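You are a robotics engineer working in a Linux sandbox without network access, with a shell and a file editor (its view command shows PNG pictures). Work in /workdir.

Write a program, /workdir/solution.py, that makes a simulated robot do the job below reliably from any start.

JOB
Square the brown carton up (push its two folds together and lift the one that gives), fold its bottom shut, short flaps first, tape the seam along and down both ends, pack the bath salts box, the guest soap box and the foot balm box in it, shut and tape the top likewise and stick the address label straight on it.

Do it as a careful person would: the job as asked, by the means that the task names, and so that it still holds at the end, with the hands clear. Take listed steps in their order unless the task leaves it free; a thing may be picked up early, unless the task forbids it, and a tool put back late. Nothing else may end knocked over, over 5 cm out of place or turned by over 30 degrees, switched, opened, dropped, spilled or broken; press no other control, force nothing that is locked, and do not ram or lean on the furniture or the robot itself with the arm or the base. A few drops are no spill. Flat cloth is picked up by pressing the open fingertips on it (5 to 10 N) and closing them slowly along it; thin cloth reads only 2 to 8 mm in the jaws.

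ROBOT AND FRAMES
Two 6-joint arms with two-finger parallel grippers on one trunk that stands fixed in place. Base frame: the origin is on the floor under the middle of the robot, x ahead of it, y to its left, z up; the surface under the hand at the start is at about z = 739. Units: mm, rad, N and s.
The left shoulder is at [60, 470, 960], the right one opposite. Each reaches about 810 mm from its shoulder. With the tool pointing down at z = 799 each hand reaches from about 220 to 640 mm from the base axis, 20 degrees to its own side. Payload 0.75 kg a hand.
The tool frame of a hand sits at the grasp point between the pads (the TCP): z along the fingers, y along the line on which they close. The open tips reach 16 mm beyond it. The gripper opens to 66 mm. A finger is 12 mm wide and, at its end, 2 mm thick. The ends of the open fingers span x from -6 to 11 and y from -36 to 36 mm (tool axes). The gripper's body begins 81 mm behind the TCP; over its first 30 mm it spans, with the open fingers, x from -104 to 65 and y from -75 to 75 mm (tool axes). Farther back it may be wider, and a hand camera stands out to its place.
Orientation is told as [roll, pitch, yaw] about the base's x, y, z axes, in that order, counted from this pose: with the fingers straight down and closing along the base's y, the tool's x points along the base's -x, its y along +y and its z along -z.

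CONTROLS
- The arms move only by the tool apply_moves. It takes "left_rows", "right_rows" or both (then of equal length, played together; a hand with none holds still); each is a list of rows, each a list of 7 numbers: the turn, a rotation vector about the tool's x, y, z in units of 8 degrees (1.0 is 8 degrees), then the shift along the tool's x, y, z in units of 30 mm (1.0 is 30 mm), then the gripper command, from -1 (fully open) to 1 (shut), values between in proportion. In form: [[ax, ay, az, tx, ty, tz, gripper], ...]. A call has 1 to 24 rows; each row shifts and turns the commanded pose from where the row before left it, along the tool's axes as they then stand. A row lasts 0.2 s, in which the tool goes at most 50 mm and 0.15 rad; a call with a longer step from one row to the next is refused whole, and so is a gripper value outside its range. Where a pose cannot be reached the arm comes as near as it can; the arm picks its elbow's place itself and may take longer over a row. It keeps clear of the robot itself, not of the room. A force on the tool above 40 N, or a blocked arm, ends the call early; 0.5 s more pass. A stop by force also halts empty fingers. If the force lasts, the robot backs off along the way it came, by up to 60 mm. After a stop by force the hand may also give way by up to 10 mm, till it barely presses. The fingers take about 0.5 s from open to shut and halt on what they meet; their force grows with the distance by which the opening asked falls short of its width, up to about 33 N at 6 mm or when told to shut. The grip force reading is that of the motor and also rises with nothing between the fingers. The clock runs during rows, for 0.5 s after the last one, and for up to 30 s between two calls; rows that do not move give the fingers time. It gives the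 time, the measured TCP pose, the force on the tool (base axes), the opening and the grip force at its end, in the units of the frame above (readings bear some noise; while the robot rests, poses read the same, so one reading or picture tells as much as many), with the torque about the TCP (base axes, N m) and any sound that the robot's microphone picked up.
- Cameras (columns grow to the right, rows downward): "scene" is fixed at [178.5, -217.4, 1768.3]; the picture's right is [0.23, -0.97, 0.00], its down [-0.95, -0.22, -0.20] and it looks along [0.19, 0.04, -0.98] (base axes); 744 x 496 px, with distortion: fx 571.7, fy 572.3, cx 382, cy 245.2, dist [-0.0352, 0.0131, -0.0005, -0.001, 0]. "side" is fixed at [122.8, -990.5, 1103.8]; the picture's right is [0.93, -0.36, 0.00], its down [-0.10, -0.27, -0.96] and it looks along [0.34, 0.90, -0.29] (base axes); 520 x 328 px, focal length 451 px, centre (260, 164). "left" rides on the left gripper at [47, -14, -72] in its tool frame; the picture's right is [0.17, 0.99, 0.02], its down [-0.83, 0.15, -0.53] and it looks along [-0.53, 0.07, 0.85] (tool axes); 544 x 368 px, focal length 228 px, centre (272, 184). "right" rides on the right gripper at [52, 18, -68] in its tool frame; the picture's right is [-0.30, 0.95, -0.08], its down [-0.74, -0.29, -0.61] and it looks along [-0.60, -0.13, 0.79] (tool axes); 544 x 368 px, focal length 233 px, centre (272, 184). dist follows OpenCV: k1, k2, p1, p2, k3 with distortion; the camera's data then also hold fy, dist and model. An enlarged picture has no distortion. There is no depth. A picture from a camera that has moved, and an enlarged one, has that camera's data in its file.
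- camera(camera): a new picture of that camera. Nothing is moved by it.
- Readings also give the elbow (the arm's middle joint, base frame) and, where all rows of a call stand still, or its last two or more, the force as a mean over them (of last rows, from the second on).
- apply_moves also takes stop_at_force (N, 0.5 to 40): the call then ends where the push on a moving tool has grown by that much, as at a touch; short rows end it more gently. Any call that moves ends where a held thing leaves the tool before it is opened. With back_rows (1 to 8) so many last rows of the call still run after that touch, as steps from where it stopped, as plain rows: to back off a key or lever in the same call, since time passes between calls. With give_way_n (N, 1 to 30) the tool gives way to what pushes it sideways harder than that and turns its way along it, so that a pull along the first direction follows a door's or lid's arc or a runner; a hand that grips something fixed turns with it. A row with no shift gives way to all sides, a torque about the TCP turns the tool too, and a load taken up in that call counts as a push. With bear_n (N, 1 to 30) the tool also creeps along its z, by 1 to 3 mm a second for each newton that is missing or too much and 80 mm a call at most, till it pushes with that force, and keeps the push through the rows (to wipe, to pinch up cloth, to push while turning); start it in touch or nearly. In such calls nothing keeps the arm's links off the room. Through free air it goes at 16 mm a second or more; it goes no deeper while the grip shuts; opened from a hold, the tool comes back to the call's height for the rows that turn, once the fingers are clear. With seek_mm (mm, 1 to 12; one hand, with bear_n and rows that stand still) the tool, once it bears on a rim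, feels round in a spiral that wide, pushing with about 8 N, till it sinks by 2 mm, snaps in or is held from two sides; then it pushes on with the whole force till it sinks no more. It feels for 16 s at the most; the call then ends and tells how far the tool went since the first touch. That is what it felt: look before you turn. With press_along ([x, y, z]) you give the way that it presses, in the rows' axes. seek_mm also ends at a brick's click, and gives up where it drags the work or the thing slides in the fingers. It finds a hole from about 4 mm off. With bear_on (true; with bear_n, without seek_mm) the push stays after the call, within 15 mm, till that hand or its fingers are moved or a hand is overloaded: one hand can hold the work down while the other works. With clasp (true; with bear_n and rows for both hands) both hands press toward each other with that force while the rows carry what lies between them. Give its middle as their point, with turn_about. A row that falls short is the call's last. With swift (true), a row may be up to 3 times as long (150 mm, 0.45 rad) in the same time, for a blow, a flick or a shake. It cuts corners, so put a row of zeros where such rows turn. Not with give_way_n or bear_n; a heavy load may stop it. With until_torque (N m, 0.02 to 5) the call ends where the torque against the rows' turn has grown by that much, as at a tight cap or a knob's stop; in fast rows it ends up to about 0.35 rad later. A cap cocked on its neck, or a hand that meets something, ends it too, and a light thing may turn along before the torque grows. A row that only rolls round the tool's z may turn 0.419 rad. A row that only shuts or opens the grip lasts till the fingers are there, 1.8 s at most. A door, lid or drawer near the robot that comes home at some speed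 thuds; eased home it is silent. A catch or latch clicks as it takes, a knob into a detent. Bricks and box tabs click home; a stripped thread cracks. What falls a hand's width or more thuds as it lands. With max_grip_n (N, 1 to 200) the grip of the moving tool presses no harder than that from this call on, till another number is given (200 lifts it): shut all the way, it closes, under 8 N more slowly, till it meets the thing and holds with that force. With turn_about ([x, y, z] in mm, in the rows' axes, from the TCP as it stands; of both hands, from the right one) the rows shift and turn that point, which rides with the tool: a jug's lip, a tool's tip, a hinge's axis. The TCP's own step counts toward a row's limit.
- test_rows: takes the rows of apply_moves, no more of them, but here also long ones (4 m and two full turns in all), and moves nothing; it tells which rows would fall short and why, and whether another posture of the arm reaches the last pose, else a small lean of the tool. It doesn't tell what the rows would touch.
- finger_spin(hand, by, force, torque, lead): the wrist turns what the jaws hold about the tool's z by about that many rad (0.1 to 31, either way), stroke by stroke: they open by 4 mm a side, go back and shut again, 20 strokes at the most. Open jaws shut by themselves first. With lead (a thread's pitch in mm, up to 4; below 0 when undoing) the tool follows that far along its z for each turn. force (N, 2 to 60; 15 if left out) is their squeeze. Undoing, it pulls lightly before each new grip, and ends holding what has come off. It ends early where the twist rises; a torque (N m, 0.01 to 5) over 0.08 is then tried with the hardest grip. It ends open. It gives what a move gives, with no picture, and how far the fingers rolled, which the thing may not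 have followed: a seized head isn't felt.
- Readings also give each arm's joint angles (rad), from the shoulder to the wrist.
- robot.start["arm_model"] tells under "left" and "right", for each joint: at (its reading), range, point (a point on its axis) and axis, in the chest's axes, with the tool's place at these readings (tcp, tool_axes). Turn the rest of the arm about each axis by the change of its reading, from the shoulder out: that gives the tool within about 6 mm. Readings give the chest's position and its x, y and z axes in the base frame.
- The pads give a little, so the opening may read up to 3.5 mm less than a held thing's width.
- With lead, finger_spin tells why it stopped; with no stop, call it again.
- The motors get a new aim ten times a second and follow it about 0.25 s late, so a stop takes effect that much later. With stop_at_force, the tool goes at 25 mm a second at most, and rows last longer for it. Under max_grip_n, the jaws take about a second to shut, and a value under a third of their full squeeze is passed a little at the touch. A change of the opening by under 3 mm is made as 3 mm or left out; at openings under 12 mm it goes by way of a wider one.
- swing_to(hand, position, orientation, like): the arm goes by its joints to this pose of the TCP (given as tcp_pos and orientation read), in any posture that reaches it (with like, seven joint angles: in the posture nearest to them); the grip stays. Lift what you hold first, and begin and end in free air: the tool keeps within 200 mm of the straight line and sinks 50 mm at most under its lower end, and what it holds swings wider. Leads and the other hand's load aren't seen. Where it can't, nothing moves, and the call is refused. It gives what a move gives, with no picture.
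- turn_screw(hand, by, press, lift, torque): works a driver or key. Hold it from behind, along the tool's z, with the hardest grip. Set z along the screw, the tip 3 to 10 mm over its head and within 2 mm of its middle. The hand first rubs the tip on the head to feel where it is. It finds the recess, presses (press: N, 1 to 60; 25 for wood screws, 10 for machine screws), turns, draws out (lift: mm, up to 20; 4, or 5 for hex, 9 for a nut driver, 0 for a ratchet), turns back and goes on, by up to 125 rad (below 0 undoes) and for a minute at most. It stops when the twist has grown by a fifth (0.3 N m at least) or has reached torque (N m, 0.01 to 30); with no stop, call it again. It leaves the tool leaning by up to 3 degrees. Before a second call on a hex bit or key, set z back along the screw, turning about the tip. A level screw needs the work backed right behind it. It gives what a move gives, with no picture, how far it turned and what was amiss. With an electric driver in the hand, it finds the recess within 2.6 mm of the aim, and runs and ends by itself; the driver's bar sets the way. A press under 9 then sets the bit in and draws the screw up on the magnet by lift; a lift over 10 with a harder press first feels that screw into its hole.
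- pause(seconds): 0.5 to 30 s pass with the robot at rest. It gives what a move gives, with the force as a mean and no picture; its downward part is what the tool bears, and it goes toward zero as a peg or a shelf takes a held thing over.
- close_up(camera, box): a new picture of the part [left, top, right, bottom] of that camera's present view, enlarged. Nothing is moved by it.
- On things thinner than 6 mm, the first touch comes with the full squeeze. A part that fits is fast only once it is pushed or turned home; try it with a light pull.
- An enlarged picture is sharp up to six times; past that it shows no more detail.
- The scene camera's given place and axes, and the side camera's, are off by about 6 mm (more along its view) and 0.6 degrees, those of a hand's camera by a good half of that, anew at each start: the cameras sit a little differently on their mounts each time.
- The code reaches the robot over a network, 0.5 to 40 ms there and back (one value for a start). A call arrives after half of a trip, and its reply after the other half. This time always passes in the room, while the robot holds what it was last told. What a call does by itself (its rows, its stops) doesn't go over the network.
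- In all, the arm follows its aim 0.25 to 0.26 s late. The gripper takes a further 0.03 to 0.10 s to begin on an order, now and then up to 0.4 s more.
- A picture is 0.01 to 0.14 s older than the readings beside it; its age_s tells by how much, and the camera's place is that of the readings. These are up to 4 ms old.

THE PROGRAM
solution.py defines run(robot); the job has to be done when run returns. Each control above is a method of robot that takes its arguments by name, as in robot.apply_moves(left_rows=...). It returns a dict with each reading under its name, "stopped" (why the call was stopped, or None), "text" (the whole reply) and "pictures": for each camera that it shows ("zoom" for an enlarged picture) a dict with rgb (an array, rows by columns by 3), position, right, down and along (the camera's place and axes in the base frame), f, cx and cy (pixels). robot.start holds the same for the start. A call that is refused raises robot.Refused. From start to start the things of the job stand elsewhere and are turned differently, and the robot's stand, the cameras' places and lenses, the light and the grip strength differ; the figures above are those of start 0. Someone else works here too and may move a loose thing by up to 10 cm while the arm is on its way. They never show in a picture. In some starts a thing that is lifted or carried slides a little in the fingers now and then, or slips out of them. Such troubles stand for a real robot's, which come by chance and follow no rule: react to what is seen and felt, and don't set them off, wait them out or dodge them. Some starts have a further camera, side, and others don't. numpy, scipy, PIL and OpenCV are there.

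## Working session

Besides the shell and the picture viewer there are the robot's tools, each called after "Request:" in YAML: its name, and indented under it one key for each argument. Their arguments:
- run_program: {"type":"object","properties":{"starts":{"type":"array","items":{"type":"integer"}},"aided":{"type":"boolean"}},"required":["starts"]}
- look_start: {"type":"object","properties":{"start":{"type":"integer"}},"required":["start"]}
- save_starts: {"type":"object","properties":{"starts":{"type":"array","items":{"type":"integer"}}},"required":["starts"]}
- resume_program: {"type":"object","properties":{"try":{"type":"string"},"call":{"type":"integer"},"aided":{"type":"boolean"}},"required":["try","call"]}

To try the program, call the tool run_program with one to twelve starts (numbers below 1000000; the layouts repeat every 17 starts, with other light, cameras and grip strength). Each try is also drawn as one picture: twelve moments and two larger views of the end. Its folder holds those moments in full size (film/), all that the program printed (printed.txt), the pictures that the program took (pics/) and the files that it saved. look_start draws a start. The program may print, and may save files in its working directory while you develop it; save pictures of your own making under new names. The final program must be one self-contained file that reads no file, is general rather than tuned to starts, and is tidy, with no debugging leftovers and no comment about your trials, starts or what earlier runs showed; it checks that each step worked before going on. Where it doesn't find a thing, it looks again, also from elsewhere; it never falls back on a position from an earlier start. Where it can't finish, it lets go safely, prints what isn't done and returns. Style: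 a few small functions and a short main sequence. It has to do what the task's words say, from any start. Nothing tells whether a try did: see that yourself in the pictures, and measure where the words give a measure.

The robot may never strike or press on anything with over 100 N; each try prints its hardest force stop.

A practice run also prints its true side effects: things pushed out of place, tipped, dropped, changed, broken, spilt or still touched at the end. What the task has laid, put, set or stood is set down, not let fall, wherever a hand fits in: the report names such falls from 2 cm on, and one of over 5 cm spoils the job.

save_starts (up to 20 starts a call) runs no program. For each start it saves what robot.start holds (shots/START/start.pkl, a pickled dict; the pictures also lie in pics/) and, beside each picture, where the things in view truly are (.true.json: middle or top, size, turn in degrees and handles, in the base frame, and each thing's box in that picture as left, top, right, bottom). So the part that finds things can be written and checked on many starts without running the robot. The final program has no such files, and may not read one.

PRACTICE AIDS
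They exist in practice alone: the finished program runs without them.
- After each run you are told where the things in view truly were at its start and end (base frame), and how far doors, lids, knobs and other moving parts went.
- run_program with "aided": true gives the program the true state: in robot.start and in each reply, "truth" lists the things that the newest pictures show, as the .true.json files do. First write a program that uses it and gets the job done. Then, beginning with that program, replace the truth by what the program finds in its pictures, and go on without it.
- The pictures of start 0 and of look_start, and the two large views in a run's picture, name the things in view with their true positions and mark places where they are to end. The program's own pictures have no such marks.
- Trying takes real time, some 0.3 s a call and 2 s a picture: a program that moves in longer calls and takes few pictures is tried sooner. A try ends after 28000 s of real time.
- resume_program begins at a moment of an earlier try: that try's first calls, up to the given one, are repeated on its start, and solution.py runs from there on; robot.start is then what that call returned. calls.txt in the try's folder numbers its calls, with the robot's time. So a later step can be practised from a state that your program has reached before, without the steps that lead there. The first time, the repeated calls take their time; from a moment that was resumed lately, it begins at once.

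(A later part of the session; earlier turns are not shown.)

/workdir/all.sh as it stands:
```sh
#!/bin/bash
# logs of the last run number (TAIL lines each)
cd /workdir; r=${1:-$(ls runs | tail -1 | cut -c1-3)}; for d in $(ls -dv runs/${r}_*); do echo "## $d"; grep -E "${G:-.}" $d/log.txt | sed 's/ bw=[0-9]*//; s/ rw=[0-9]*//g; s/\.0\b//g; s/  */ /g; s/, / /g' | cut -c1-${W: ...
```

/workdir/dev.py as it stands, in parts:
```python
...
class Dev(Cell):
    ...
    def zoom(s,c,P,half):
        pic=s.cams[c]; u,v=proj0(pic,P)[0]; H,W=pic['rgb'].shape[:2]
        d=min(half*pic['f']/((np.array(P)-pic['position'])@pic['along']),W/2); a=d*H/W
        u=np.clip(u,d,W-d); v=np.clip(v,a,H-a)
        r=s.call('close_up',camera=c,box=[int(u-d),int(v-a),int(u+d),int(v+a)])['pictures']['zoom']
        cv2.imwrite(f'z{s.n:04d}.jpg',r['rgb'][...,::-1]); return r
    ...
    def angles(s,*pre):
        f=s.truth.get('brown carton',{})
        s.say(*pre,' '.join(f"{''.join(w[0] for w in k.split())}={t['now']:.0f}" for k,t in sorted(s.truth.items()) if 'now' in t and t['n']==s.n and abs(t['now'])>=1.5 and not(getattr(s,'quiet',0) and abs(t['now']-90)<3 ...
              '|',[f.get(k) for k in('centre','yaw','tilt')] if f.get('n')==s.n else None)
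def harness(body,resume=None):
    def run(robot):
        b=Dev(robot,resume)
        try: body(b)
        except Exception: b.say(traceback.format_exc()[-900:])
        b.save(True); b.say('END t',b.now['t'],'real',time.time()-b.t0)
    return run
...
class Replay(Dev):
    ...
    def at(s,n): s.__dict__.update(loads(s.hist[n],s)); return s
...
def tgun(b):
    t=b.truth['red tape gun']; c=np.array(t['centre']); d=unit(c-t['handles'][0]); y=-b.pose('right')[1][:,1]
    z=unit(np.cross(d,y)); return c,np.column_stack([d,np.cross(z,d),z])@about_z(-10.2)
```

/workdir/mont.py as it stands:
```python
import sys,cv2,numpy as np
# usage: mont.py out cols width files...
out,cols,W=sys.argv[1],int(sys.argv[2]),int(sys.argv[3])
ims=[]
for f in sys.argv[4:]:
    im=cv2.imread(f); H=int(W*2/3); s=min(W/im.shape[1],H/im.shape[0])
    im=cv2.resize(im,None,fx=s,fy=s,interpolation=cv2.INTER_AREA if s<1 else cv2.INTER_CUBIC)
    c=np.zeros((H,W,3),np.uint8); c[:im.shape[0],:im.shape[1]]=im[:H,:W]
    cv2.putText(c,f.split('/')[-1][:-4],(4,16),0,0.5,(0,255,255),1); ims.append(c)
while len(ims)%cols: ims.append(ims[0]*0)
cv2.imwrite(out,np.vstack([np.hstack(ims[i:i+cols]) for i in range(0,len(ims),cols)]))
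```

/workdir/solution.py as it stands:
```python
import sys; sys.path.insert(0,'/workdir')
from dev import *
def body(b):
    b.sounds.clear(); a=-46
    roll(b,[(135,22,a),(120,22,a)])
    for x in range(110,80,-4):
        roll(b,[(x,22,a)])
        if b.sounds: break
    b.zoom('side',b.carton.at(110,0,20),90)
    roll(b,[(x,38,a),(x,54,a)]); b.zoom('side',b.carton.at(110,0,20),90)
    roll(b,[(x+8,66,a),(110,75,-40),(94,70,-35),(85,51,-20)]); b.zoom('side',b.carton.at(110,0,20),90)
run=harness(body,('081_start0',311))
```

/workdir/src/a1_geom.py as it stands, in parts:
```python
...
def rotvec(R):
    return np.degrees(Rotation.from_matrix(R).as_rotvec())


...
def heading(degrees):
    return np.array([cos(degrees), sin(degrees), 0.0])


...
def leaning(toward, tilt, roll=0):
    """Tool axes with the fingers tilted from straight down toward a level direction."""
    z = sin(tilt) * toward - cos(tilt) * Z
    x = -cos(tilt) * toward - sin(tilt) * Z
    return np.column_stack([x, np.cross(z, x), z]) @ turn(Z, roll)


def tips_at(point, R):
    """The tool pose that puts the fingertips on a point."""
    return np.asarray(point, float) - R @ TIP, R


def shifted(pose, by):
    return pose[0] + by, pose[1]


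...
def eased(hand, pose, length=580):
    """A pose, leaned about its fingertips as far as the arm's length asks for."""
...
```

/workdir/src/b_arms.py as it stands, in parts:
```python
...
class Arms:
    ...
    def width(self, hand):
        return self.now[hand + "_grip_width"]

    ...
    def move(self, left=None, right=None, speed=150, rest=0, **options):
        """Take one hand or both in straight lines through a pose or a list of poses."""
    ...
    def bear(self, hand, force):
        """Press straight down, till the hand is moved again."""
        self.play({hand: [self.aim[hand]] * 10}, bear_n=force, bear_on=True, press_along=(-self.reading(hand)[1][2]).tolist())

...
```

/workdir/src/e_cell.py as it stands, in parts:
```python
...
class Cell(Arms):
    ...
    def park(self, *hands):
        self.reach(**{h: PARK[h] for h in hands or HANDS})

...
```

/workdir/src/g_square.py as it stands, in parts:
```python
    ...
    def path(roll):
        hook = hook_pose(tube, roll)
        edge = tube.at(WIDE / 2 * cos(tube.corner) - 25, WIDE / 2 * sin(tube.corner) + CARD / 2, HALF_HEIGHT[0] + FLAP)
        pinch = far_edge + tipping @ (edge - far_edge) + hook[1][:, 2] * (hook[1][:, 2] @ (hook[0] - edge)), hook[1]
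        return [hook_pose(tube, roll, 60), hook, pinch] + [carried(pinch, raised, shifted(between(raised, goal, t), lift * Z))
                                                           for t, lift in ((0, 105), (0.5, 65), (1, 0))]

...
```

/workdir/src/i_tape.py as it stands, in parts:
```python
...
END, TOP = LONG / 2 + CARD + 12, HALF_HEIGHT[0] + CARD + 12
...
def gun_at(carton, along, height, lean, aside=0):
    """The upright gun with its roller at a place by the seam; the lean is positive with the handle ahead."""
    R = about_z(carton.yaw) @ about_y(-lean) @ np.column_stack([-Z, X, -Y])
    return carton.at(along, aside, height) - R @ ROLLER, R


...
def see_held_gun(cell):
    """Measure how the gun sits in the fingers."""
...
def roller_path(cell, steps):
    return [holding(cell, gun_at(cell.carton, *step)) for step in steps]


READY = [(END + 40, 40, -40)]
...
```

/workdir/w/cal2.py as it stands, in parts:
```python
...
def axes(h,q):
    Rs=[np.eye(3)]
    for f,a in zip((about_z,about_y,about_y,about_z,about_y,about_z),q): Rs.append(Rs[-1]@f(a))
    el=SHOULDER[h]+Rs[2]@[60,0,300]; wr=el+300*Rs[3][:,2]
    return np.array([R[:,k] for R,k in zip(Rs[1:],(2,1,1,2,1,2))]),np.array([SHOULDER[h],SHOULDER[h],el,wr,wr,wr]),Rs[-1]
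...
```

```bash
cd /workdir && cat src/d_calibrate.py src/e_cell.py src/f_boxes.py src/g_square.py
```

```text
# ---------------------------------------------------------------- calibration

PARK = {"left": tips_at([300, 640, 1020], DOWN), "right": tips_at([290, -740, 1020], DOWN)}


def viewpoints(hand, camera, target, q, count=8):
    """Postures, as unlike as possible, in which a hand's camera looks at a point; each near the one before."""
    options = []
    for toward, tilt, roll, distance in itertools.product(range(0, 360, 45), (10, 45, 75), range(0, 360, 45), (280, 400, 540)):
        R = leaning(heading(toward), tilt, roll)
        gaze = R @ camera[1] @ unit([0, -0.25, 1])
        pose = target - distance * gaze - R @ camera[0], R
        if gaze[2] < -0.55 and pose[0][2] < 1150:
            option, room = best_posture(hand, [pose])
            span = corners(hand_blocks(hand, pose)[:12]) if room > 12 and abs(option[3]) < 100 else None
            if span is not None and span[:, 2].min() > 880 and 130 < span[:, 0].min() and span[:, 0].max() < 570:
                options.append(option)
    chosen = [q]
    for _ in range(count):
        chosen.append(max(options, key=lambda o: min(norm((o - c) * [3, 3, 3, 1, 1, 0.7]) for c in chosen)))
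    for i in range(1, count):
        chosen[i:] = sorted(chosen[i:], key=lambda o: norm(o - chosen[i - 1]))
    return chosen[1:]


def fingertip_gauge(views):
    """Makes a function that tells by how many pixels a camera's mount would misplace the open fingertips."""
    view, gauges = views[0], []
    dark = ndimage.binary_opening(np.max([v.bright for v in views], axis=0) < 0.45, iterations=1)
    labels = ndimage.label(dark[:230])[0]
    for side in 1, -1:
        tip, root, other = (view.tool[0] + np.array(p) * [1, side, 1] @ view.tool[1].T
                            for p in ([[-3, 33.5, 16], [9.4, 33.5, 16]], [0, 38, 0], [0, -38, 0]))
        near = np.argwhere(labels)[:, ::-1]
        finger = np.argwhere(labels == labels[tuple(near[np.argmin(((near - view.pixels(root)) ** 2).sum(1))][::-1])])
        ways = np.array([heading(bearing(view.pixels(other) - view.pixels(root)) + side * a)[:2] for a in (0, 30, 55)])
        gauges.append((tip, ways, (finger[:, ::-1] @ ways.T).max(0) + 0.7))
    return lambda mount: np.concatenate([(view.pixels(tip, corrected(view, mount, 0)) @ ways.T).max(0) - seen
                                         for tip, ways, seen in gauges])


def calibrate(arms, eyes, views, flat):
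    """Find the joints' offsets, the cameras' places and the table's height from views of the flat carton."""
    masks = [flat_mask(view) for view in views]
    parts = {"scene": slice(4, 10), "left": slice(10, 22), "right": slice(22, 34)}

    def scenery(x):
        blocks = lying(*x[:4]).blocks()
        return [(v, corrected(v, *np.split(x[parts[v.camera]], [6])), blocks, m) for v, m in zip(views, masks)]

    gauges = {h: fingertip_gauge([v for v in views if v.camera == h]) for h in HANDS}

    def fingertips(x):
        return 15 * softened(np.concatenate([gauges[h](x[parts[h]][:6]) for h in HANDS]), 15)

    hand = [3, 3, 4, 0.35, 0.35, 0.35, 1, 1, 1, 2, 2, 4]
    x, seen = fit(scenery, np.r_[flat[:2], TABLE, flat[2], np.zeros(30)], [30, 30, 10, 3, 5, 5, 10, 0.6, 0.6, 0.6] + 2 * hand,
                  (70, 35, 15, 6, 3), step=14, also=fingertips)
    if np.median(seen) < 0.6:
        raise Failed("the cameras do not agree on where the carton lies")
    for camera, part in parts.items():
        eyes.mount[camera] = x[part][:6]
    for hand in HANDS:
        arms.offsets[hand] = x[parts[hand]][6:]
    return x[[0, 1, 3]], x[2]


# ---------------------------------------------------------------- the robot at its table

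def best(options, margins, enough, what):
    """The first option whose margins (mm or degrees) are all enough, else the one with the widest."""
    widest, choice = -np.inf, None
    for option in options:
        least = np.inf
        for margin in margins(option):
            least = min(least, margin)
            if least <= widest:
                break
        if least > widest:
            widest, choice = least, option
        if widest >= enough:
            break
    if widest < -5:
        raise Failed(f"there is no room to {what}")
    return choice


class Cell(Arms):
    """The arms, their eyes and what has been seen."""

    def __init__(self, robot):
        super().__init__(robot)
        self.eyes, self.table, self.outline = Eyes(self), TABLE, None
        self.flat = self.carton = self.gun = self.label = self.workplace = None
        self.solids = {"trunk": TRUNK}

    def obstacles(self, *but):
        return [b for name, blocks in self.solids.items() if name not in but for b in blocks]

    def on_table(self, point):
        return cv2.pointPolygonTest(self.outline, (float(point[0]), float(point[1])), True)

    def margins(self, hand, path, obstacles, width=66):
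        """The room that a hand has on a path: in its joints, to the obstacles and over the table."""
        yield best_posture(hand, path)[1] + 5
        for pose in path:
            blocks = hand_blocks(hand, pose, width)
            yield min(gap(blocks, obstacles), min(c[2] - np.abs(R[2]) @ h for c, R, h in blocks[8:]) - self.table + 5)

    def park(self, *hands):
        self.reach(**{h: PARK[h] for h in hands or HANDS})

    def seek(self, what, finder, near, radius):
        """Look for a thing; failing that, again with the arms out of the way, then with the hands' cameras."""
        found = finder(self.eyes.around(near, radius))
        if found is None:
            self.park()
            found = finder(self.eyes.look())
        for hand, y in ("left", 300), ("left", 50), ("right", -250), ("right", -550):
            if found is None:
                self.reach(**{hand: tips_at([330, y, 1080], DOWN)})
                found = finder(self.eyes.look(hand))
                self.park(hand)
        if found is None:
            raise Failed(f"the {what} is not to be seen")
        return found

    def see_box(self, name):
        self.solids[name] = [self.seek(name + " box", lambda v: find_box(v, name, self.table), self.solids[name][0][0], 200)]
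        return self.solids[name][0]

    def see_gun(self, near, radius):
        self.gun = self.seek("tape gun", lambda v: find_gun(v, self.table), near, radius)
        self.solids["gun"] = gun_blocks(self.gun)

    def see_label(self, near, radius):
        self.label = self.seek("address label", lambda v: find_label(v, self.table + 75), near, radius)
        self.solids["feeder"] = [block(*self.label, [-33, -60, -75], [85, 60, 0]), label_block(self.label)]


def survey(cell):
    """Calibrate arms and cameras on the flat carton, then find everything else."""
    cameras = {h: (R.T @ (eye - p), R.T @ axes) for h in HANDS
               for (p, R), (eye, axes) in [(cell.pose(h), View(cell.robot.start["pictures"][h], 1).pose)]}
    cell.park()
    whole = cell.eyes.look()
    flat = cell.seek("flat carton", lambda v: find_flat(v, TABLE), np.array([450, -230, TABLE]), 380)
    middle = lying(*flat[:2], TABLE, flat[2]).middle
    views = [cell.eyes.around(middle, 250)]
    for hand in HANDS:
        for q in viewpoints(hand, cameras[hand], middle, cell.joints(hand)):
            cell.reach(**{hand: forward(hand, q)}, height=980)
            views.append(cell.eyes.look(hand))
        cell.park(hand)
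    cell.flat, cell.table = calibrate(cell, cell.eyes, views, flat)
    whole.pose = corrected(whole, cell.eyes.mount["scene"], None)
    cell.outline, cell.solids["leaflet"] = find_table(whole, cell.table), find_leaflet(whole, cell.table)
    cell.see_gun(np.array([520, -520, cell.table]), 360)
    cell.see_label(np.array([560, 120, cell.table]), 300)
    for name in BOXES:
        cell.solids[name] = [cell.seek(name + " box", lambda v: find_box(v, name, cell.table), np.array([450, 130, cell.table]), 320)]


# ---------------------------------------------------------------- moving the boxes

BOX_GRIP = 8


def box_grasp(box, tilt, roll, side=0):
    """Fingers across a box, leaning along it by tilt and sideways by side."""
    middle, R, half = box
    return tips_at(middle + (half[2] - 20) * Z, turn(R[:, 0], side) @ leaning(R[:, 0], tilt, roll))


def carried(pose, old, new):
    """Where a pose gets to that rides along with a thing."""
    R = new[1] @ old[1].T
    return new[0] + R @ (pose[0] - old[0]), R @ pose[1]


def grasps(box):
    return [box_grasp(box, tilt, roll, side) for side in (0, 10, -10, 18, -18) for tilt in (0, 15, -15, 30, -30) for roll in (0, 180)]


def pick_box(cell, hand, name, plan):
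    """Lift a box. plan(box) gives the hand's path, from the grasp on; the path that was used is returned."""
    box = cell.see_box(name)
    for _ in range(5):
        path = plan(box)
        above = shifted(path[0], 70 * Z)
        cell.reach(**{hand: [above, path[0]], hand + "_width": 66}, height=980)
        seen = find_box(cell.eyes.look(hand), name, cell.table)
        if seen is None or norm(seen[0] - box[0]) > 15:
            cell.park(hand)
            box, before = cell.see_box(name), box
            if seen is not None or norm(box[0] - before[0]) > 4:
                continue
            cell.reach(**{hand: [above, path[0]]}, height=980)
            seen = before
        turned = about_z(wrap(bearing(seen[1][:, 0]) - bearing(box[1][:, 0]), 180)) @ box[1]
        grasp = carried(path[0], box, (seen[0], turned))
        cell.arrive(**{hand: shifted(grasp, 32 * Z)})
        cell.arrive(**{hand: grasp}, speed=80)
        cell.jaws(force=BOX_GRIP, rest=5, **{hand: 0})
        cell.shift(**{hand: 110 * Z})
        if cell.width(hand) > 1.5 * box[2][1]:
            cell.solids[name] = []
            return path
        cell.jaws(**{hand: 66})
        cell.park(hand)
        box = cell.see_box(name)
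    raise Failed(f"the {name} box could not be picked up")


def lower_box(cell, hand, pose):
    """Set a held box down where the hand has this pose, and let go."""
    cell.arrive(**{hand: shifted(pose, 14 * Z)}, within=3)
    for _ in range(3):
        height = cell.pose(hand)[0][2]
        cell.shift(**{hand: -min(height - pose[0][2] + 5, 16) * Z}, speed=40)
        if cell.pose(hand)[0][2] < pose[0][2] + 1 or height - cell.pose(hand)[0][2] < 1:
            break
    cell.jaws(**{hand: 66})


def move_box(cell, name, spots, keep_clear, also=lambda spot: ()):
    """Carry a box with the left hand to the best of some places (x, y, yaw)."""
    others, chosen = cell.obstacles(name), {}

    def plan(box):
        def place_margins(spot):
            yield min(map(cell.on_table, corners([spot])))
            yield gap([spot], others + keep_clear) - 15
            yield from also(spot)
            yield from cell.margins("left", [shifted(carried(grasp, box, spot), h * Z) for h in (110, 0)], others)

        grasp = best(grasps(box), lambda g: cell.margins("left", [shifted(g, 110 * Z), g], others), 10, f"grasp the {name} box")
        chosen["spot"] = best(((np.array([x, y, box[0][2]]), about_z(yaw), box[2]) for x, y, yaw in spots),
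                              place_margins, 12, f"put the {name} box")
        return [grasp, carried(grasp, box, chosen["spot"])]

    place = pick_box(cell, "left", name, plan)[1]
    cell.reach([shifted(place, 110 * Z), place], height=900)
    lower_box(cell, "left", place)
    cell.shift(90 * Z)
    cell.solids[name] = [chosen["spot"]]


def clear_boxes(cell, needed):
    """Set aside the boxes that stand where room is needed."""
    spots = sorted(itertools.product(range(260, 600, 20), range(120, 460, 20), range(0, 360, 45)),
                   key=lambda s: np.hypot(s[0] - 380, s[1] - 300))
    for name in sorted(BOXES, key=lambda name: -cell.solids[name][0][0][1]):
        for _ in range(3):
            if gap(cell.solids[name], needed) < 15:
                move_box(cell, name, spots, needed)


# ---------------------------------------------------------------- squaring the carton up

def flat_frame(cell, flat):
    return np.array([*flat[:2], cell.table]), about_z(flat[2])


def pin_pose(frame, axes, inward=0, height=0):
    """Left fingertips on the strip by which the lower near flap sticks out from under the upper one."""
    return tips_at(frame[0] + frame[1] @ [-32, inward - 125, height], frame[1] @ axes)


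def pin_axes(cell, frame):
    """The room that the left hand has for that at best, and how it then leans."""
    def room(axes):
        pose = pin_pose(frame, axes)
        return min(gap(hand_blocks("left", pose, 0), TRUNK) - 12, *cell.margins("left", [pose], cell.obstacles(*BOXES), 0))

    leans = (turn(X, a) @ turn(Y, -b) @ DOWN for a, b in ((28, 30), (28, 18), (28, 38), (38, 24)))
    return max(((room(axes), axes) for axes in leans), key=lambda r: r[0])


def fold_pose(frame, angle, out=0):
    """Right fingers against the fold that gives, as it rises on its arc."""
    dx, dz, tilt = (np.interp(angle, [0, 45], v) for v in ([-20, 3], [5, -9], [8, 5]))
    place = [LONG / 2 + WIDE * cos(angle) + dx + out, -8, WIDE * sin(angle) + dz]
    return tips_at(frame[0] + frame[1] @ place, frame[1] @ leaning(-X, tilt))


def fingertip(hand, point):
    """Fingertips on a point, as upright as the arm's length allows."""
    return tips_at(point, leaning(outward(hand, point), np.interp(norm((point - SHOULDER[hand])[:2]), [520, 740], [0, 52])))


def squaring_sweep(cell, flat):
    return [b for corner in (2, 50) for b in lying(*flat[:2], cell.table, flat[2], corner).blocks()]


def squaring_spot(cell):
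    """Where the flat carton has to lie for both hands to get at it; where it is, if that will do."""
    fixed = cell.obstacles(*BOXES)

    def margins(flat):
        frame = flat_frame(cell, flat)
        yield cell.on_table(frame[0] + frame[1] @ [-25, -125, 0])
        yield gap([block(*frame, [-110, -127, 0], [260, 127, 14])], fixed) + 10 * (flat is cell.flat)
        yield pin_axes(cell, frame)[0]
        yield from cell.margins("right", [fold_pose(frame, 0, 34), fold_pose(frame, 50)], fixed)
        yield gap([block(*flat_frame(cell, f), [-110, -127, 0], [260, 127, 14]) for f in np.linspace(cell.flat, flat, 7)[1:]], fixed) + 6
        yield gap(hand_blocks("right", hook_pose(lying(*flat[:2], cell.table, flat[2], 20), 90, 60)), fixed)

    spots = sorted(map(np.array, itertools.product(range(390, 511, 10), range(-290, -40, 10), range(-130, -54, 5))),
                   key=lambda f: norm((f - cell.flat) * [1, 1, 4]))
    return best([cell.flat] + spots, margins, 10, "open the carton")


def see_lying(cell, angles, flat):
    """Find the carton again as it lies on its front wall, opened by about one of some angles."""
    view = cell.eyes.around(lying(*flat[:2], cell.table, flat[2], 45).middle, 290)
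    mask = view.mask(BROWN)
    x, seen = max((fit(lambda x: [(view, view.pose, lying(*x[:2], cell.table, *x[2:]).blocks(), mask)],
                       [*flat, angle], [30, 30, 8, 20 if angle > 2 else 0.1], (30, 12, 5)) for angle in angles),
                  key=lambda result: result[1][0])
    if seen[0] < 0.5:
        return None
    cell.flat, cell.carton = x[:3], lying(*x[:2], cell.table, *x[2:])
    return cell.carton


def drag(cell, frame, swivel, goal):
    """Turn the flat carton under the right fingertips about the left ones, then draw it along."""
    pivot, handle = (frame[0] + frame[1] @ p for p in ([-92, -40, 8], [105, 0, 12]))
    arc = [fingertip("right", pivot + about_z(a) @ (handle - pivot)) for a in np.linspace(0, swivel, 4)]
    paths = {"left": [fingertip("left", pivot)] * 4, "right": arc} if swivel else {"right": arc}
    cell.reach(**{h: [shifted(p[0], 40 * Z), *p] for h, p in paths.items()}, height=900, left_width=0, right_width=0)
    cell.arrive(**{h: shifted(p[0], 10 * Z) for h, p in paths.items()}, within=4)
    cell.move(**{h: [cell.leading(h, shifted(pose, 10 * Z)) for pose in p[:1] * 7 + p] for h, p in paths.items()}, speed=70, bear_n=6)
    cell.settle(**{h: p[-1] for h, p in paths.items()}, within=4, pressing=Z)
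    cell.shift(left=90 * Z * bool(swivel))
    cell.settle(right=fingertip("right", goal[0] + goal[1] @ [105, 0, 12]), within=3, pressing=Z, tries=9, rest=2, bear_n=6)
    cell.shift(right=70 * Z)


def slide_flat(cell):
    """Make room, and slide the flat carton to where it can be opened."""
    goal = squaring_spot(cell)
    for _ in range(9):
        frames, off = [flat_frame(cell, flat) for flat in np.linspace(cell.flat, goal, 5)], goal - cell.flat
        clear_boxes(cell, squaring_sweep(cell, goal) + hand_blocks("left", pin_pose(frames[-1], pin_axes(cell, frames[-1])[1]))
                    + [block(*f, [-120, -135, 0], [260, 135, 60]) for f in frames] + working_room(cell))
        if norm(off[:2]) < 7 and abs(off[2]) < 3.5:
            return
        share = min(1, 22 / abs(off[2]))
        drag(cell, frames[0], share * off[2] * (abs(off[2]) > 3), flat_frame(cell, cell.flat + share * off))
        if see_lying(cell, [2], cell.flat + share * off) is None:
            cell.flat = cell.seek("flat carton", lambda v: find_flat(v, cell.table), frames[-1][0], 380)
        cell.angles("dragged", goal, cell.flat)  # DEV
    raise Failed("the flat carton would not slide")


def pin_ledge(cell, axes):
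    """Press on the lower flap's edge; the height at which the fingertips come to rest tells whether they have hit it."""
    inward = 0.5
    for _ in range(8):
        before = cell.flat
        if see_lying(cell, [2], before) is None or norm(cell.flat - before) > 15:
            return False
        frame = flat_frame(cell, cell.flat)
        cell.move([pin_pose(frame, axes, inward, h) for h in (45, 14)], rest=1)
        cell.settle(pin_pose(frame, axes, inward), within=1.2, pressing=Z)
        cell.shift(-23 * Z, speed=30, rest=1)
        height = cell.tips("left")[2] - cell.table
        cell.say("probe", inward, frame[1].T @ (cell.tips("left") - frame[0]), cell.flat)  # DEV
        if 2.2 < height < 6.5:
            return True
        inward += 2.5 if height <= 2.2 else -2
        cell.shift(45 * Z, speed=60)
    return False


def lift_fold(cell):
    """Hold the carton on its left, push the right fold toward the left one and lift it."""
    for _ in range(4):
        slide_flat(cell)
        frame = flat_frame(cell, cell.flat)
        begin, axes = fold_pose(frame, 0, 34), pin_axes(cell, frame)[1]
        cell.reach([pin_pose(frame, axes, 15, 50), pin_pose(frame, axes)], [shifted(begin, 70 * Z), begin, fold_pose(frame, 55)],
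                   height=950, left_width=0, right_width=66)
        if pin_ledge(cell, axes):
            frame = flat_frame(cell, cell.flat)
            cell.arrive(right=shifted(begin, 8 * Z))
            if cell.move(right=[shifted(begin, -6 * Z), begin] + [fold_pose(frame, a) for a in (0, 15, 30, 45, 56)], speed=60, rest=30):
                cell.angles("held"); cell.show()  # DEV
                cell.move(right=[fold_pose(frame, a) for a in (45, 30)], speed=50)
            cell.shift(frame[1] @ [-20, -12, 70], frame[1] @ [40, 0, 70], speed=70)
        cell.park("left")
        if see_lying(cell, [2, 15, 30], cell.flat) is None:
            cell.flat = cell.seek("flat carton", lambda v: find_flat(v, cell.table), frame[0], 380)
        elif cell.carton.corner > 12:
            return
    raise Failed("the carton would not open")


def hook_pose(tube, roll, out=0):
    """Open fingers that slope down over and under the upper near flap of the lying tube."""
    edge = tube.at(WIDE / 2 * cos(tube.corner) - 25, WIDE / 2 * sin(tube.corner), HALF_HEIGHT[0] + FLAP)
    R = leaning(-tube.axes[:, 2], 45)
    depth = min(60, (WIDE * sin(tube.corner) - 14) / cos(45))
    return tips_at(edge + R @ [-27, 0, depth - out], R @ turn(Z, roll))


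def stand_up(cell, goal):
    """Take the tube by its upper near flap and bring it into a pose."""
    tube = cell.carton
    far_edge, tipping = tube.at(0, -WIDE / 2 * sin(tube.corner), -HALF_HEIGHT[0] - FLAP), turn(tube.axes[:, 0], -45)
    raised = carried(tube, (far_edge, np.eye(3)), (far_edge, tipping))

    def path(roll):
        hook = hook_pose(tube, roll)
        edge = tube.at(WIDE / 2 * cos(tube.corner) - 25, WIDE / 2 * sin(tube.corner) + CARD / 2, HALF_HEIGHT[0] + FLAP)
        pinch = far_edge + tipping @ (edge - far_edge) + hook[1][:, 2] * (hook[1][:, 2] @ (hook[0] - edge)), hook[1]
        return [hook_pose(tube, roll, 60), hook, pinch] + [carried(pinch, raised, shifted(between(raised, goal, t), lift * Z))
                                                           for t, lift in ((0, 105), (0.5, 65), (1, 0))]

    way = best(map(path, (90, -90)), lambda p: cell.margins("right", p, cell.obstacles()), 20, "stand the carton up")
    cell.reach(right=[shifted(way[0], 80 * Z + 20 * X)] + way, right_width=66)
    cell.arrive(right=way[0])
    cell.move(right=cell.leading("right", way[1]), speed=80)
    cell.angles("hooked"); cell.show("right")  # DEV
    cell.arrive(right=way[2], speed=80)
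    cell.jaws(right=0)
    cell.angles("pinched", cell.width("right"))  # DEV
    cell.arrive(right=way[3:], speed=120, within=3)
    cell.carton = goal


def push_square(cell):
    """Push the left fold on toward the right one, past square so that it stays square."""
    tube = cell.carton
    hinge = tube.at(WIDE / 2 * cos(tube.corner) - LONG / 2, WIDE / 2 * sin(tube.corner), 28)

    def push(angle, out=CARD):
        return tips_at(hinge + about_z(tube.yaw + angle) @ [-112, out, 0],
                       leaning(heading(tube.yaw + np.interp(angle, [20, 66, 160], [-10, 5, 30])), 80))

    path = [push(0, 10)] + [push(a) for a in np.linspace(tube.corner, 156, 9)]
    cell.say(best_posture("left", path))  # DEV
    cell.reach([shifted(path[0], -70 * heading(tube.yaw - 10))] + path, left_width=0)
    cell.move(path, speed=90, rest=30)
    cell.angles("over"); cell.show()  # DEV
    cell.move([push(a) for a in (140, 120, 100, 80)] + [push(80, 60)], speed=70)


def set_down(cell):
    """Stand the squared tube, which hangs by its back flap, at the workplace."""
    goal, (p, R) = standing(cell, *cell.workplace), cell.pose("right")
    axes = about_z(goal.yaw + 180 * (R[:, 1] @ goal.axes[:, 1] < 0)) @ DOWN
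    pose = goal.at(-25, (WIDE + CARD) / 2, p[2] - cell.carton.middle[2]), axes
    cell.arrive(right=shifted(pose, 25 * Z), within=4, speed=100)
    cell.move(right=cell.leading("right", shifted(pose, 2 * Z)), speed=50)
    cell.angles("down"); cell.show("right")  # DEV
    cell.jaws(right=66)
    cell.move(right=eased("right", shifted(pose, 70 * Z)))
    cell.carton = goal


def square_up(cell):
    lift_fold(cell)
    cell.angles("lifted", cell.flat, cell.carton.corner)  # DEV
    corner = cell.carton.corner
    back = np.array([445, -150, cell.table + 222])
    stand_up(cell, Carton(back - WIDE / 2 * heading(corner - 70), about_z(-70), corner))
    cell.angles("hanging")  # DEV
    push_square(cell)
    cell.park("left")
    set_down(cell)
```

```bash
cd /workdir && cat runs/082_start0/log.txt | cut -c1-220; echo; cat runs/081_start0/log.txt | cut -c1-200 | tail -40; ls runs/082_start0
```

```text
[312] [135  22 -46] [140.3  -1.9  15.7] [ 0.8 -1.6  0.7] M -2.8 21.8  | [[368.0, -242.0, 865.0], -44.0, 90]
[313] [120  22 -46] [127.3  -1.3  15.9] [ 0.9 -1.9  0.9] M -2.7 21.8  | [[368.0, -242.0, 865.0], -44.0, 90]
[314] [110  22 -46] [127.8  -4.5  11.8] [ 1.2 -3.7  0.6] M -5.4 21.8  | [[367.0, -242.0, 865.0], -44.0, 90]
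[315] STOP ['heard: rip']
[315] [106  22 -46] [127.5  -5.6  11. ] [ 1.5 -4.   0.3] M -6.4 21.8  | [[367.0, -242.0, 865.0], -44.0, 90]
[317] [106  38 -46] [126.8  -5.1  27. ] [ 1.6 -4.   0.5] M -5.9 21.8  | [[367.0, -242.0, 865.0], -44.0, 90]
[318] [106  54 -46] [127.3  -4.   40.1] [ 1.9 -4.4  0.2] M -6.3 21.8  | [[367.0, -242.0, 866.0], -44.0, 90]
[320] STOP ['heard: rip']
[320] [114  66 -46] [119.5  -1.1  58.9] [ 0.6 -1.9  0.4] M -2.1 21.8  | [[367.0, -242.0, 865.0], -44.0, 90]
[321] [110  75 -40] [113.9   1.   71.1] [ 1.  -1.5  0.5] M -0.0 21.8  | [[367.0, -242.0, 865.0], -44.0, 90]
[322] [ 94  70 -35] [98.3 -1.  65.7] [ 0.6 -1.7  1.3] M 0.3 21.8  | [[367.0, -242.0, 865.0], -44.0, 90]
[323] STOP ['heard: rip']
[323] [ 85  51 -20] [82.4  1.7 61.3] [ 1.1  0.5 -0.1] M 5.0 21.8  | [[367.0, -242.0, 865.0], -44.0, 90]
[324] END t 542.8 real 21.0

[309] seen [ 419.5 -190.1  -43.8   87.9   90.    90.    90.    90. ] [91.7] [ 423.  -189.2  865. ]  | [[368.0, -242.0, 865.0], -44.0, 90]
[310] hold [-56.9 -18.   -7.9] [ -1.  -41.5   0.4] [85.6]
[311] [131.6  22.  -40. ] [133.9   0.3  17.9] [ 0.6 -1.1  0.7] 0  | [[368.0, -242.0, 865.0], -44.0, 90]
[312] [110.6  22.  -40. ] [127.1  -2.7  14.9] [ 1.4 -2.9  0.5] 0  | [[368.0, -242.0, 865.0], -44.0, 90]
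[313] [111.6  52.  -40. ] [127.6  -4.1  42.1] [ 1.1 -3.3  1. ] 0  | [[367.0, -242.0, 865.0], -44.0, 90]
[314] [111.6  73.2 -40. ] [115.2  -2.8  69.1] [ 0.4 -1.5  1.3] 0  | [[367.0, -242.0, 865.0], -44.0, 90]
[315] [ 94.   70.2 -35. ] [96.6  1.  68. ] [ 0.9 -1.1  0.9] 0  | [[367.0, -242.0, 865.0], -44.0, 90]
[316] STOP ['heard: rip']
[316] [ 85.   51.2 -20. ] [83.   0.6 61.4] [ 0.2  0.5 -0. ] 0  | [[367.0, -242.0, 865.0], -44.0, 90]
[317] STOP ['heard: rip']
[317] [40.  51.2  0. ] [35.8  1.3 61.2] [0.5 0.8 0.7] 0  | [[367.0, -243.0, 865.0], -44.0, 90]
[320] hold [-59.8 -17.5  -7.1] [ -0.7 -41.4   0.6] [79.1]
[321] STOP ['heard: rip, rip']
[321] [-20.   51.2  12. ] [-23.   -1.1  61. ] [0.3 0.3 0.4] 0  | [[367.0, -243.0, 865.0], -44.0, 90]
[322] STOP ['heard: rip']
[322] [-70.   51.2  22. ] [-67.9   1.2  60.7] [ 0.2 -0.3  0.9] 0  | [[367.0, -243.0, 865.0], -44.0, 90]
[325] hold [-56.8 -15.9  -7.4] [ -0.2 -42.1   1.5] [54.5]
[326] STOP ['heard: rip, rip']
[326] [-108.    51.2   40. ] [-100.6   -3.1   60.4] [-1.7 -1.6  0.1] 0  | [[367.0, -243.0, 865.0], -44.0, 90]
[327] [-127.6   54.2   56. ] [-131.6   -8.2   49.1] [-1.5  1.1 -1.5] 0  | [[367.0, -243.0, 865.0], -44.0, 90]
[328] [-121.6   40.    62. ] [-124.    -3.9   35.8] [-1.   1.1 -0.9] 0  | [[367.0, -243.0, 865.0], -44.0, 90]
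[329] [-111.6   36.    62. ] [-125.5   -6.5   29.4] [-0.8  2.5 -0.9] 0  | [[367.0, -243.0, 865.0], -44.0, 90]
[330] [-111.6   -2.    62. ] [-122.9   -6.1   -7.7] [-0.5  2.  -1.1] 0  | [[367.0, -243.0, 865.0], -44.0, 90]
[332] [-117.6   -2.    50. ] [-123.4   -5.6   -3.6] [-0.6  1.3 -1.4] 0  | [[367.0, -243.0, 865.0], -44.0, 90]
[333] [-117.6   -2.    40. ] [-125.6   -5.9   -4.5] [-0.8  1.6 -1.1] 0  | [[367.0, -243.0, 865.0], -44.0, 90]
[334] [-117.6   -2.    34. ] [-129.2   -4.1   -4.2] [-0.5  2.3 -0.7] 0  | [[367.0, -243.0, 865.0], -44.0, 90]
[335] [-155.6    5.    40. ] [-157.8   -8.5    2.1] [-1.6  0.9 -1. ] 0  | [[367.0, -243.0, 865.0], -44.0, 90]
[336] [-185.6   30.    40. ] [-188.2   -6.7   28.1] [-1.4  0.9 -1.2] 0  | [[367.0, -243.0, 865.0], -44.0, 90]
[340] STOP ['heard: snap']
[342] END t 587.5 real 101.8
calls.txt
film
film.png
hist.pkl
log.txt
p0316.pkl
p0319.pkl
p0324.pkl
pics
printed.txt
solution.py
z0316.jpg
z0319.jpg
z0324.jpg
```

View /workdir/start0/pics/000_scene.png

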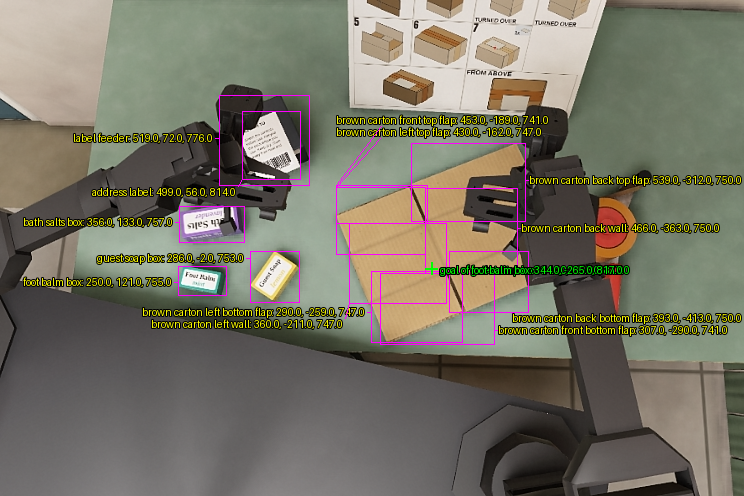

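```bash
cd /workdir && python3 - <<'E'
s=open('src/i_tape.py').read()
a=s.index('READY = ')
s=s[:a]+'''READY = [(END + 40, 30, -46), (END + 6, 8, -46)]
UP_AND_OVER = [(END - 22, 54, -46), (END - 12, TOP, -46), (END - 15, TOP + 8, -40), (94, TOP + 4, -35), (85, TOP - 15, -20), (40, TOP - 15, 0)]
ALONG = [(-20, TOP - 15, 12), (-70, TOP - 15, 22)]
OVER = [(-108, TOP - 15, 40), (-END + 2, TOP - 12, 56), (-END + 4, 40, 62)]


def steady_pose(carton):
    """The left hand on the far flap, beside the gun's way."""
    return eased("left", tips_at(carton.at(0, 48, HALF_HEIGHT[0] + CARD), leaning(heading(carton.yaw - 45), 62)), 595)


def press_down(cell, pose, force):
    cell.move([shifted(pose, h * Z) for h in (30, 3)], speed=100)
    cell.bear("left", force)


def roll(cell, steps):
    """Run the roller through places by the seam. Tells what was heard."""
    cell.sounds.clear()
    for step in steps:  # DEV
        cell.move(right=roller_path(cell, [step]), speed=50)  # DEV
        T = tgun(cell); cell.angles(np.array(step), cell.carton.axes.T @ (T[0] + T[1] @ ROLLER - cell.carton.middle), cell.carton.axes.T @ rotvec(T[1] @ gun_at(cell.carton, *step)[1].T), "M", 10 * cell.carton.axes[:, 1] @ cell.now["right_moment"], cell.width("right"))  # DEV
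    return cell.sounds


def stick(cell, end, height, lean):
    """Press the roller on an end wall, ever harder, till the tape is heard to take."""
    for overlap in range(18, 40, 4):
        if "rip" in roll(cell, [(end * (END - overlap), height, lean)]):
            break
    return end * (END - overlap - 2)


def tape_seam(cell):
    roll(cell, READY)
    stick(cell, 1, 8, -46)
    roll(cell, UP_AND_OVER)
    cell.zoom("side", cell.carton.at(110, 0, 30), 130)  # DEV
    steady = steady_pose(cell.carton)
    away = shifted(steady, 40 * Z + 130 * heading(cell.carton.yaw + 135))
    cell.grip["left"] = 1
    cell.move([shifted(cell.aim["left"], 40 * Z), away])
    see_held_gun(cell)
    roll(cell, ALONG)
    press_down(cell, steady, 14)
    roll(cell, OVER)
    along = stick(cell, -1, 36, 62)
    roll(cell, [(along, 18, 62), (along, 0, 62)])
    cell.zoom("side", cell.carton.at(-110, 0, 30), 130)  # DEV
    for lean in (54, 46, 38, 30):
        if "snap" in roll(cell, [(along, 0, lean)]):
            break
    roll(cell, [(-END - 30, 5, 40), (-END - 60, 30, 40)])
    cell.zoom("side", cell.carton.at(-110, 0, 30), 130)  # DEV
    cell.move([shifted(steady, 30 * Z), away])
'''
open('src/i_tape.py','w').write(s)
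open('solution.py','w').write('''import sys; sys.path.insert(0,'/workdir')
from dev import *
def body(b):
    b.quiet=1
    tape_seam(b)
    b.park()
    b.zoom('scene',b.carton.middle,200); b.zoom('side',b.carton.middle,200)
run=harness(body,('081_start0',311))
''')
E
python3 dry.py
```

```text
dry t=43 calls=41 right far -3 roll:108<tape_seam:122
```

Request:
resume_program:
  try: "081_start0"
  call: 311
  aided: true

```text
start 0: the program ran to its end; ended at 603 s after 48 calls; force stops 6, the hardest at 40 N; side effects: gift gun is still touched; picture: runs/083_start0/film.png
truly, at the start (base frame, mm): brown carton middle [380.0, -240.0, 741.0], turned -55.0 degrees; bath salts box middle [356.0, 133.0, 757.0], turned 112.0 degrees; brown carton inside top [344.0, -265.0, 817.0], turned -55.0 degrees; guest soap box middle [286.0, -2.0, 753.0], turned -20.0 degrees; foot balm box middle [250.0, 121.0, 755.0], turned -87.0 degrees; address label middle [499.0, 56.0, 814.0], turned -52.0 degrees; brown carton back bottom flap middle [393.0, -413.0, 750.0], turned to 0.0 degrees (shut 90.0, open 0.0); label feeder middle [519.0, 72.0, 776.0], turned -52.0 degrees; brown carton back wall middle [466.0, -363.0, 750.0], turned to 178.0 degrees (shut 90.0, open 0.0); brown carton right bottom flap middle [416.0, -440.0, 743.0], turned to -0.0 degrees (shut 90.0, open 0.0); brown carton front bottom flap middle [307.0, -290.0, 741.0], turned to 0.0 degrees (shut 90.0, open 0.0); brown carton left bottom flap middle [290.0, -259.0, 747.0], turned to 0.0 degrees (shut 90.0, open 0.0); brown carton left top flap middle [430.0, -162.0, 747.0], turned to 0.0 degrees (shut 90.0, open 0.0); brown carton left wall middle [360.0, -211.0, 747.0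], turned to 2.0 degrees (shut 90.0, open 0.0); brown carton back top flap middle [539.0, -312.0, 750.0], turned to 0.0 degrees (shut 90.0, open 0.0); brown carton front top flap middle [453.0, -189.0, 741.0], turned to 0.0 degrees (shut 90.0, open 0.0)
truly, at the end (base frame, mm): brown carton middle [197.0, -195.0, 865.0], turned -79.0 degrees; bath salts box middle [356.0, 133.0, 757.0], turned 112.0 degrees; brown carton inside top [272.0, -181.0, 910.0], turned -79.0 degrees; guest soap box middle [379.0, 299.0, 753.0], turned 180.0 degrees; foot balm box middle [248.0, 137.0, 755.0], turned -92.0 degrees; address label middle [499.0, 56.0, 814.0], turned -52.0 degrees; red tape gun middle [243.0, -753.0, 1010.0], turned 179.0 degrees
truly, parts that move: brown carton back bottom flap turns from 90 (shut) to 0 (open) degrees: 0 at the start, 0 to 90.3 on the way, 51 at the end; brown carton back wall turns from 90 (shut) to 0 (open) degrees: 178 at the start, 87.5 to 178 on the way, 91.1 at the end; brown carton right bottom flap turns from 90 (shut) to 0 (open) degrees: -0 at the start, -0 to 141.7 on the way, 90.2 at the end; brown carton front bottom flap turns from 90 (shut) to 0 (open) degrees: 0 at the start, 0 to 90.3 on the way, 29.1 at the end; brown carton left bottom flap turns from 90 (shut) to 0 (open) degrees: 0 at the start, 0 to 90.2 on the way, 88.9 at the end; brown carton left top flap turns from 90 (shut) to 0 (open) degrees: 0 at the start, -0.2 to 0 on the way, -0.2 at the end; brown carton left wall turns from 90 (shut) to 0 (open) degrees: 2 at the start, 2 to 92.4 on the way, 88.9 at the end; brown carton back top flap turns from 90 (shut) to 0 (open) degrees: 0 at the start, 0 to 0 on the way, 0 at the end
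```

```bash
cd /workdir && TAIL=60 W=170 ./all.sh; python3 mont.py w/a.png 3 500 runs/083_start0/z*.jpg
```

```text
## runs/083_start0
[312] [165.6 30. -46. ] [172.6 1.8 21.9] [ 0.4 -1.9 0.1] M -2.9 21.8 | [[368 -242 865] -44 90]
[313] STOP ['stopped in row 3 (right hand): the force on the tool passed its limit at 40 N (the readings are from after the stop); the commanded pose is now the measured 
[313] [131.6 8. -46. ] [157. -4.8 -17.8] [-1.6 1.9 0.9] M -2 21.8 bbf=86 fbf=85 | [[368 -242 865] -44 90]
[314] STOP ['stopped in row 3 (right hand): the force on the tool passed its limit at 40 N (the readings are from after the stop); the commanded pose is now the measured 
[314] [107.6 8. -46. ] [147.2 -10.8 -43.3] [-3. 3.3 1.1] M -2.2 21.8 bbf=81 fbf=80 | [[368 -242 865] -44 90]
[315] STOP ['stopped in row 3 (right hand): the force on the tool passed its limit at 40 N (the readings are from after the stop); the commanded pose is now the measured 
[315] [103.6 8. -46. ] [142.2 -16.9 -58. ] [-4.2 3.4 1.7] M -2 21.8 bbf=80 fbf=80 | [[368 -242 865] -44 90]
[316] STOP ['stopped in row 4 (right hand): the force on the tool passed its limit at 40 N (the readings are from after the stop); the commanded pose is now the measured 
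[316] [ 99.6 8. -46. ] [134. -20.7 -69.2] [-4.7 3.7 1.7] M -2.1 21.8 bbf=79 fbf=78 | [[368 -242 865] -44 90]
[317] STOP ['stopped in row 5 (right hand): the force on the tool passed its limit at 40 N (the readings are from after the stop); the commanded pose is now the measured 
[317] [ 95.6 8. -46. ] [126.9 -23.2 -77.2] [-4.8 3.7 1.6] M -2.9 21.8 bbf=77 fbf=77 | [[367 -242 865] -44 90]
[318] STOP ['stopped in row 5 (right hand): the force on the tool passed its limit at 40 N (the readings are from after the stop); the commanded pose is now the measured 
[318] [ 91.6 8. -46. ] [119.8 -24.7 -78.2] [-4.7 3.7 1.7] M -2.4 21.8 bbf=76 fbf=76 | [[360 -236 865] -44 90]
[319] [ 87.6 8. -46. ] [102. -2.5 14.5] [ 2.1 -3.4 0.4] M -4.4 21.8 bbf=76 fbf=73 | [[356 -224 865] -41 90]
[320] [103.6 54. -46. ] [108.2 1.1 63.8] [ 1.9 -2. 0.8] M -2.1 21.8 bbf=76 fbf=73 | [[356 -224 865] -41 90]
[321] [113.6 66.2 -46. ] [119.2 1.3 75. ] [ 2.2 -2.3 0.4] M -2.1 21.8 bbf=76 fbf=73 | [[356 -224 865] -41 90]
[322] [110.6 74.2 -40. ] [113.7 1.2 85.2] [ 2.3 -1.9 0.3] M 0.1 21.8 bbf=76 fbf=73 | [[356 -224 865] -41 90]
[323] [ 94. 70.2 -35. ] [96.5 1.3 83.1] [ 2.2 -1.5 0.7] M 0.1 21.8 bbf=76 fbf=73 | [[356 -224 865] -41 90]
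[324] [ 85. 51.2 -20. ] [95.5 -0.1 62. ] [ 2. -2.1 0.8] M -0.7 21.8 bbf=76 fbf=73 | [[356 -223 865] -41 90]
[325] [40. 51.2 0. ] [51.4 -2. 64.4] [ 0.8 -2.4 1.1] M -0.5 21.8 bbf=77 fbf=67 | [[330 -191 865] -41 90]
[328] hold [-59.2 -17.6 -6.8] [ -1. -41.9 0.3] [75.8]
[329] [-20. 51.2 12. ] [-22. -1.4 63.9] [ 0.7 -0.1 0.4] M 1.9 21.8 bbf=52 fbf=53 | [[265 -151 865] -41 90]
[330] [-70. 51.2 22. ] [-54.8 6.7 67.2] [ 2.6 -2.4 1. ] M -1.9 21.8 bbf=58 fbf=45 | [[265 -134 870] -34 90]
[333] [-108. 51.2 40. ] [-108. -8.4 60. ] [-1.4 -0.1 -1.2] M 2.3 21.8 bbf=65 fbf=20 | [[264 -134 865] -36 90]
[334] [-123.6 54.2 56. ] [-125.7 -12.6 60. ] [-2. 0.6 -3.1] M 3 21.8 bbf=65 fbf=21 | [[264 -134 865] -36 90]
[335] [-121.6 40. 62. ] [-124.1 -15.9 56.2] [-2.6 -1.2 -3.6] M -0.9 21.8 bbf=66 fbf=19 | [[264 -133 865] -37 90]
[336] [-107.6 36. 62. ] [-120.4 -19.5 45.7] [-2.5 0.7 -4.5] M 0.8 21.8 bbf=67 fbf=17 rbf=100 | [[264 -133 866] -37 90]
[337] [-103.6 36. 62. ] [-116.1 -17.9 43.9] [-2.3 1.2 -4. ] M 1.7 21.8 bbf=67 fbf=17 rbf=102 | [[264 -133 866] -37 90]
[338] [-99.6 36. 62. ] [-112.4 -17. 44.7] [-2.2 0.7 -3.7] M 2 21.8 bbf=67 fbf=17 rbf=104 | [[264 -133 866] -37 90]
[339] [-95.6 36. 62. ] [-106.9 -17.1 43.9] [-2.1 1.2 -4.1] M 2.5 21.8 bbf=67 fbf=17 rbf=104 | [[264 -134 866] -37 90]
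[340] [-91.6 36. 62. ] [-104.7 -17.1 43.4] [-2.1 1.4 -4.1] M 2.1 21.8 bbf=67 fbf=17 rbf=106 | [[264 -134 866] -37 90]
[341] [-87.6 36. 62. ] [-99.1 -18.1 45.7] [-2.1 0.7 -4.6] M 3.2 21.8 bbf=67 fbf=17 rbf=106 | [[264 -134 866] -36 90]
[342] [-85.6 18. 62. ] [-95.5 -19.4 34.8] [-3. -0.4 -4.3] M -1.2 21.8 bbf=67 fbf=15 rbf=119 | [[264 -133 866] -37 90]
[343] [-85.6 0. 62. ] [-96.4 -19.8 15. ] [-2.7 0.1 -4.8] M -0.4 21.8 bbf=69 fbf=14 rbf=140 | [[263 -124 866] -40 90]
[345] [-85.6 0. 54. ] [-99.3 -15.1 9.5] [-2. 1.6 -4. ] M 1.9 21.8 bbf=69 fbf=15 ftf=2 rbf=142 | [[261 -124 866] -40 90]
[346] [-85.6 0. 46. ] [-99.9 -16.2 11.9] [-2.7 1.3 -4.1] M 2.2 21.8 bbf=68 fbf=15 ftf=3 rbf=141 | [[260 -125 866] -40 90]
[347] [-85.6 0. 38. ] [-100.8 -16.3 13.1] [-3.1 1.7 -3.6] M 2.9 21.8 bbf=68 fbf=15 ftf=3 rbf=139 | [[259 -125 865] -40 90]
[348] [-85.6 0. 30. ] [-100.5 -16.8 14.5] [-3.7 1.9 -2.8] M 3.1 21.8 bbf=68 fbf=15 ftf=3 rbf=138 | [[259 -125 865] -40 90]
[349] [-155.6 5. 40. ] [-159.4 -18.5 13.6] [-4. 0.8 -4. ] M 2.8 21.8 bbf=68 fbf=17 ftf=3 | [[259 -124 865] -41 90]
[350] [-185.6 30. 40. ] [-186.3 -17.9 38.1] [-4. 0.2 -4. ] M 1.6 21.8 bbf=68 fbf=19 ftf=3 | [[259 -124 865] -41 90]
[359] END t 602.5 real 108.8
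```

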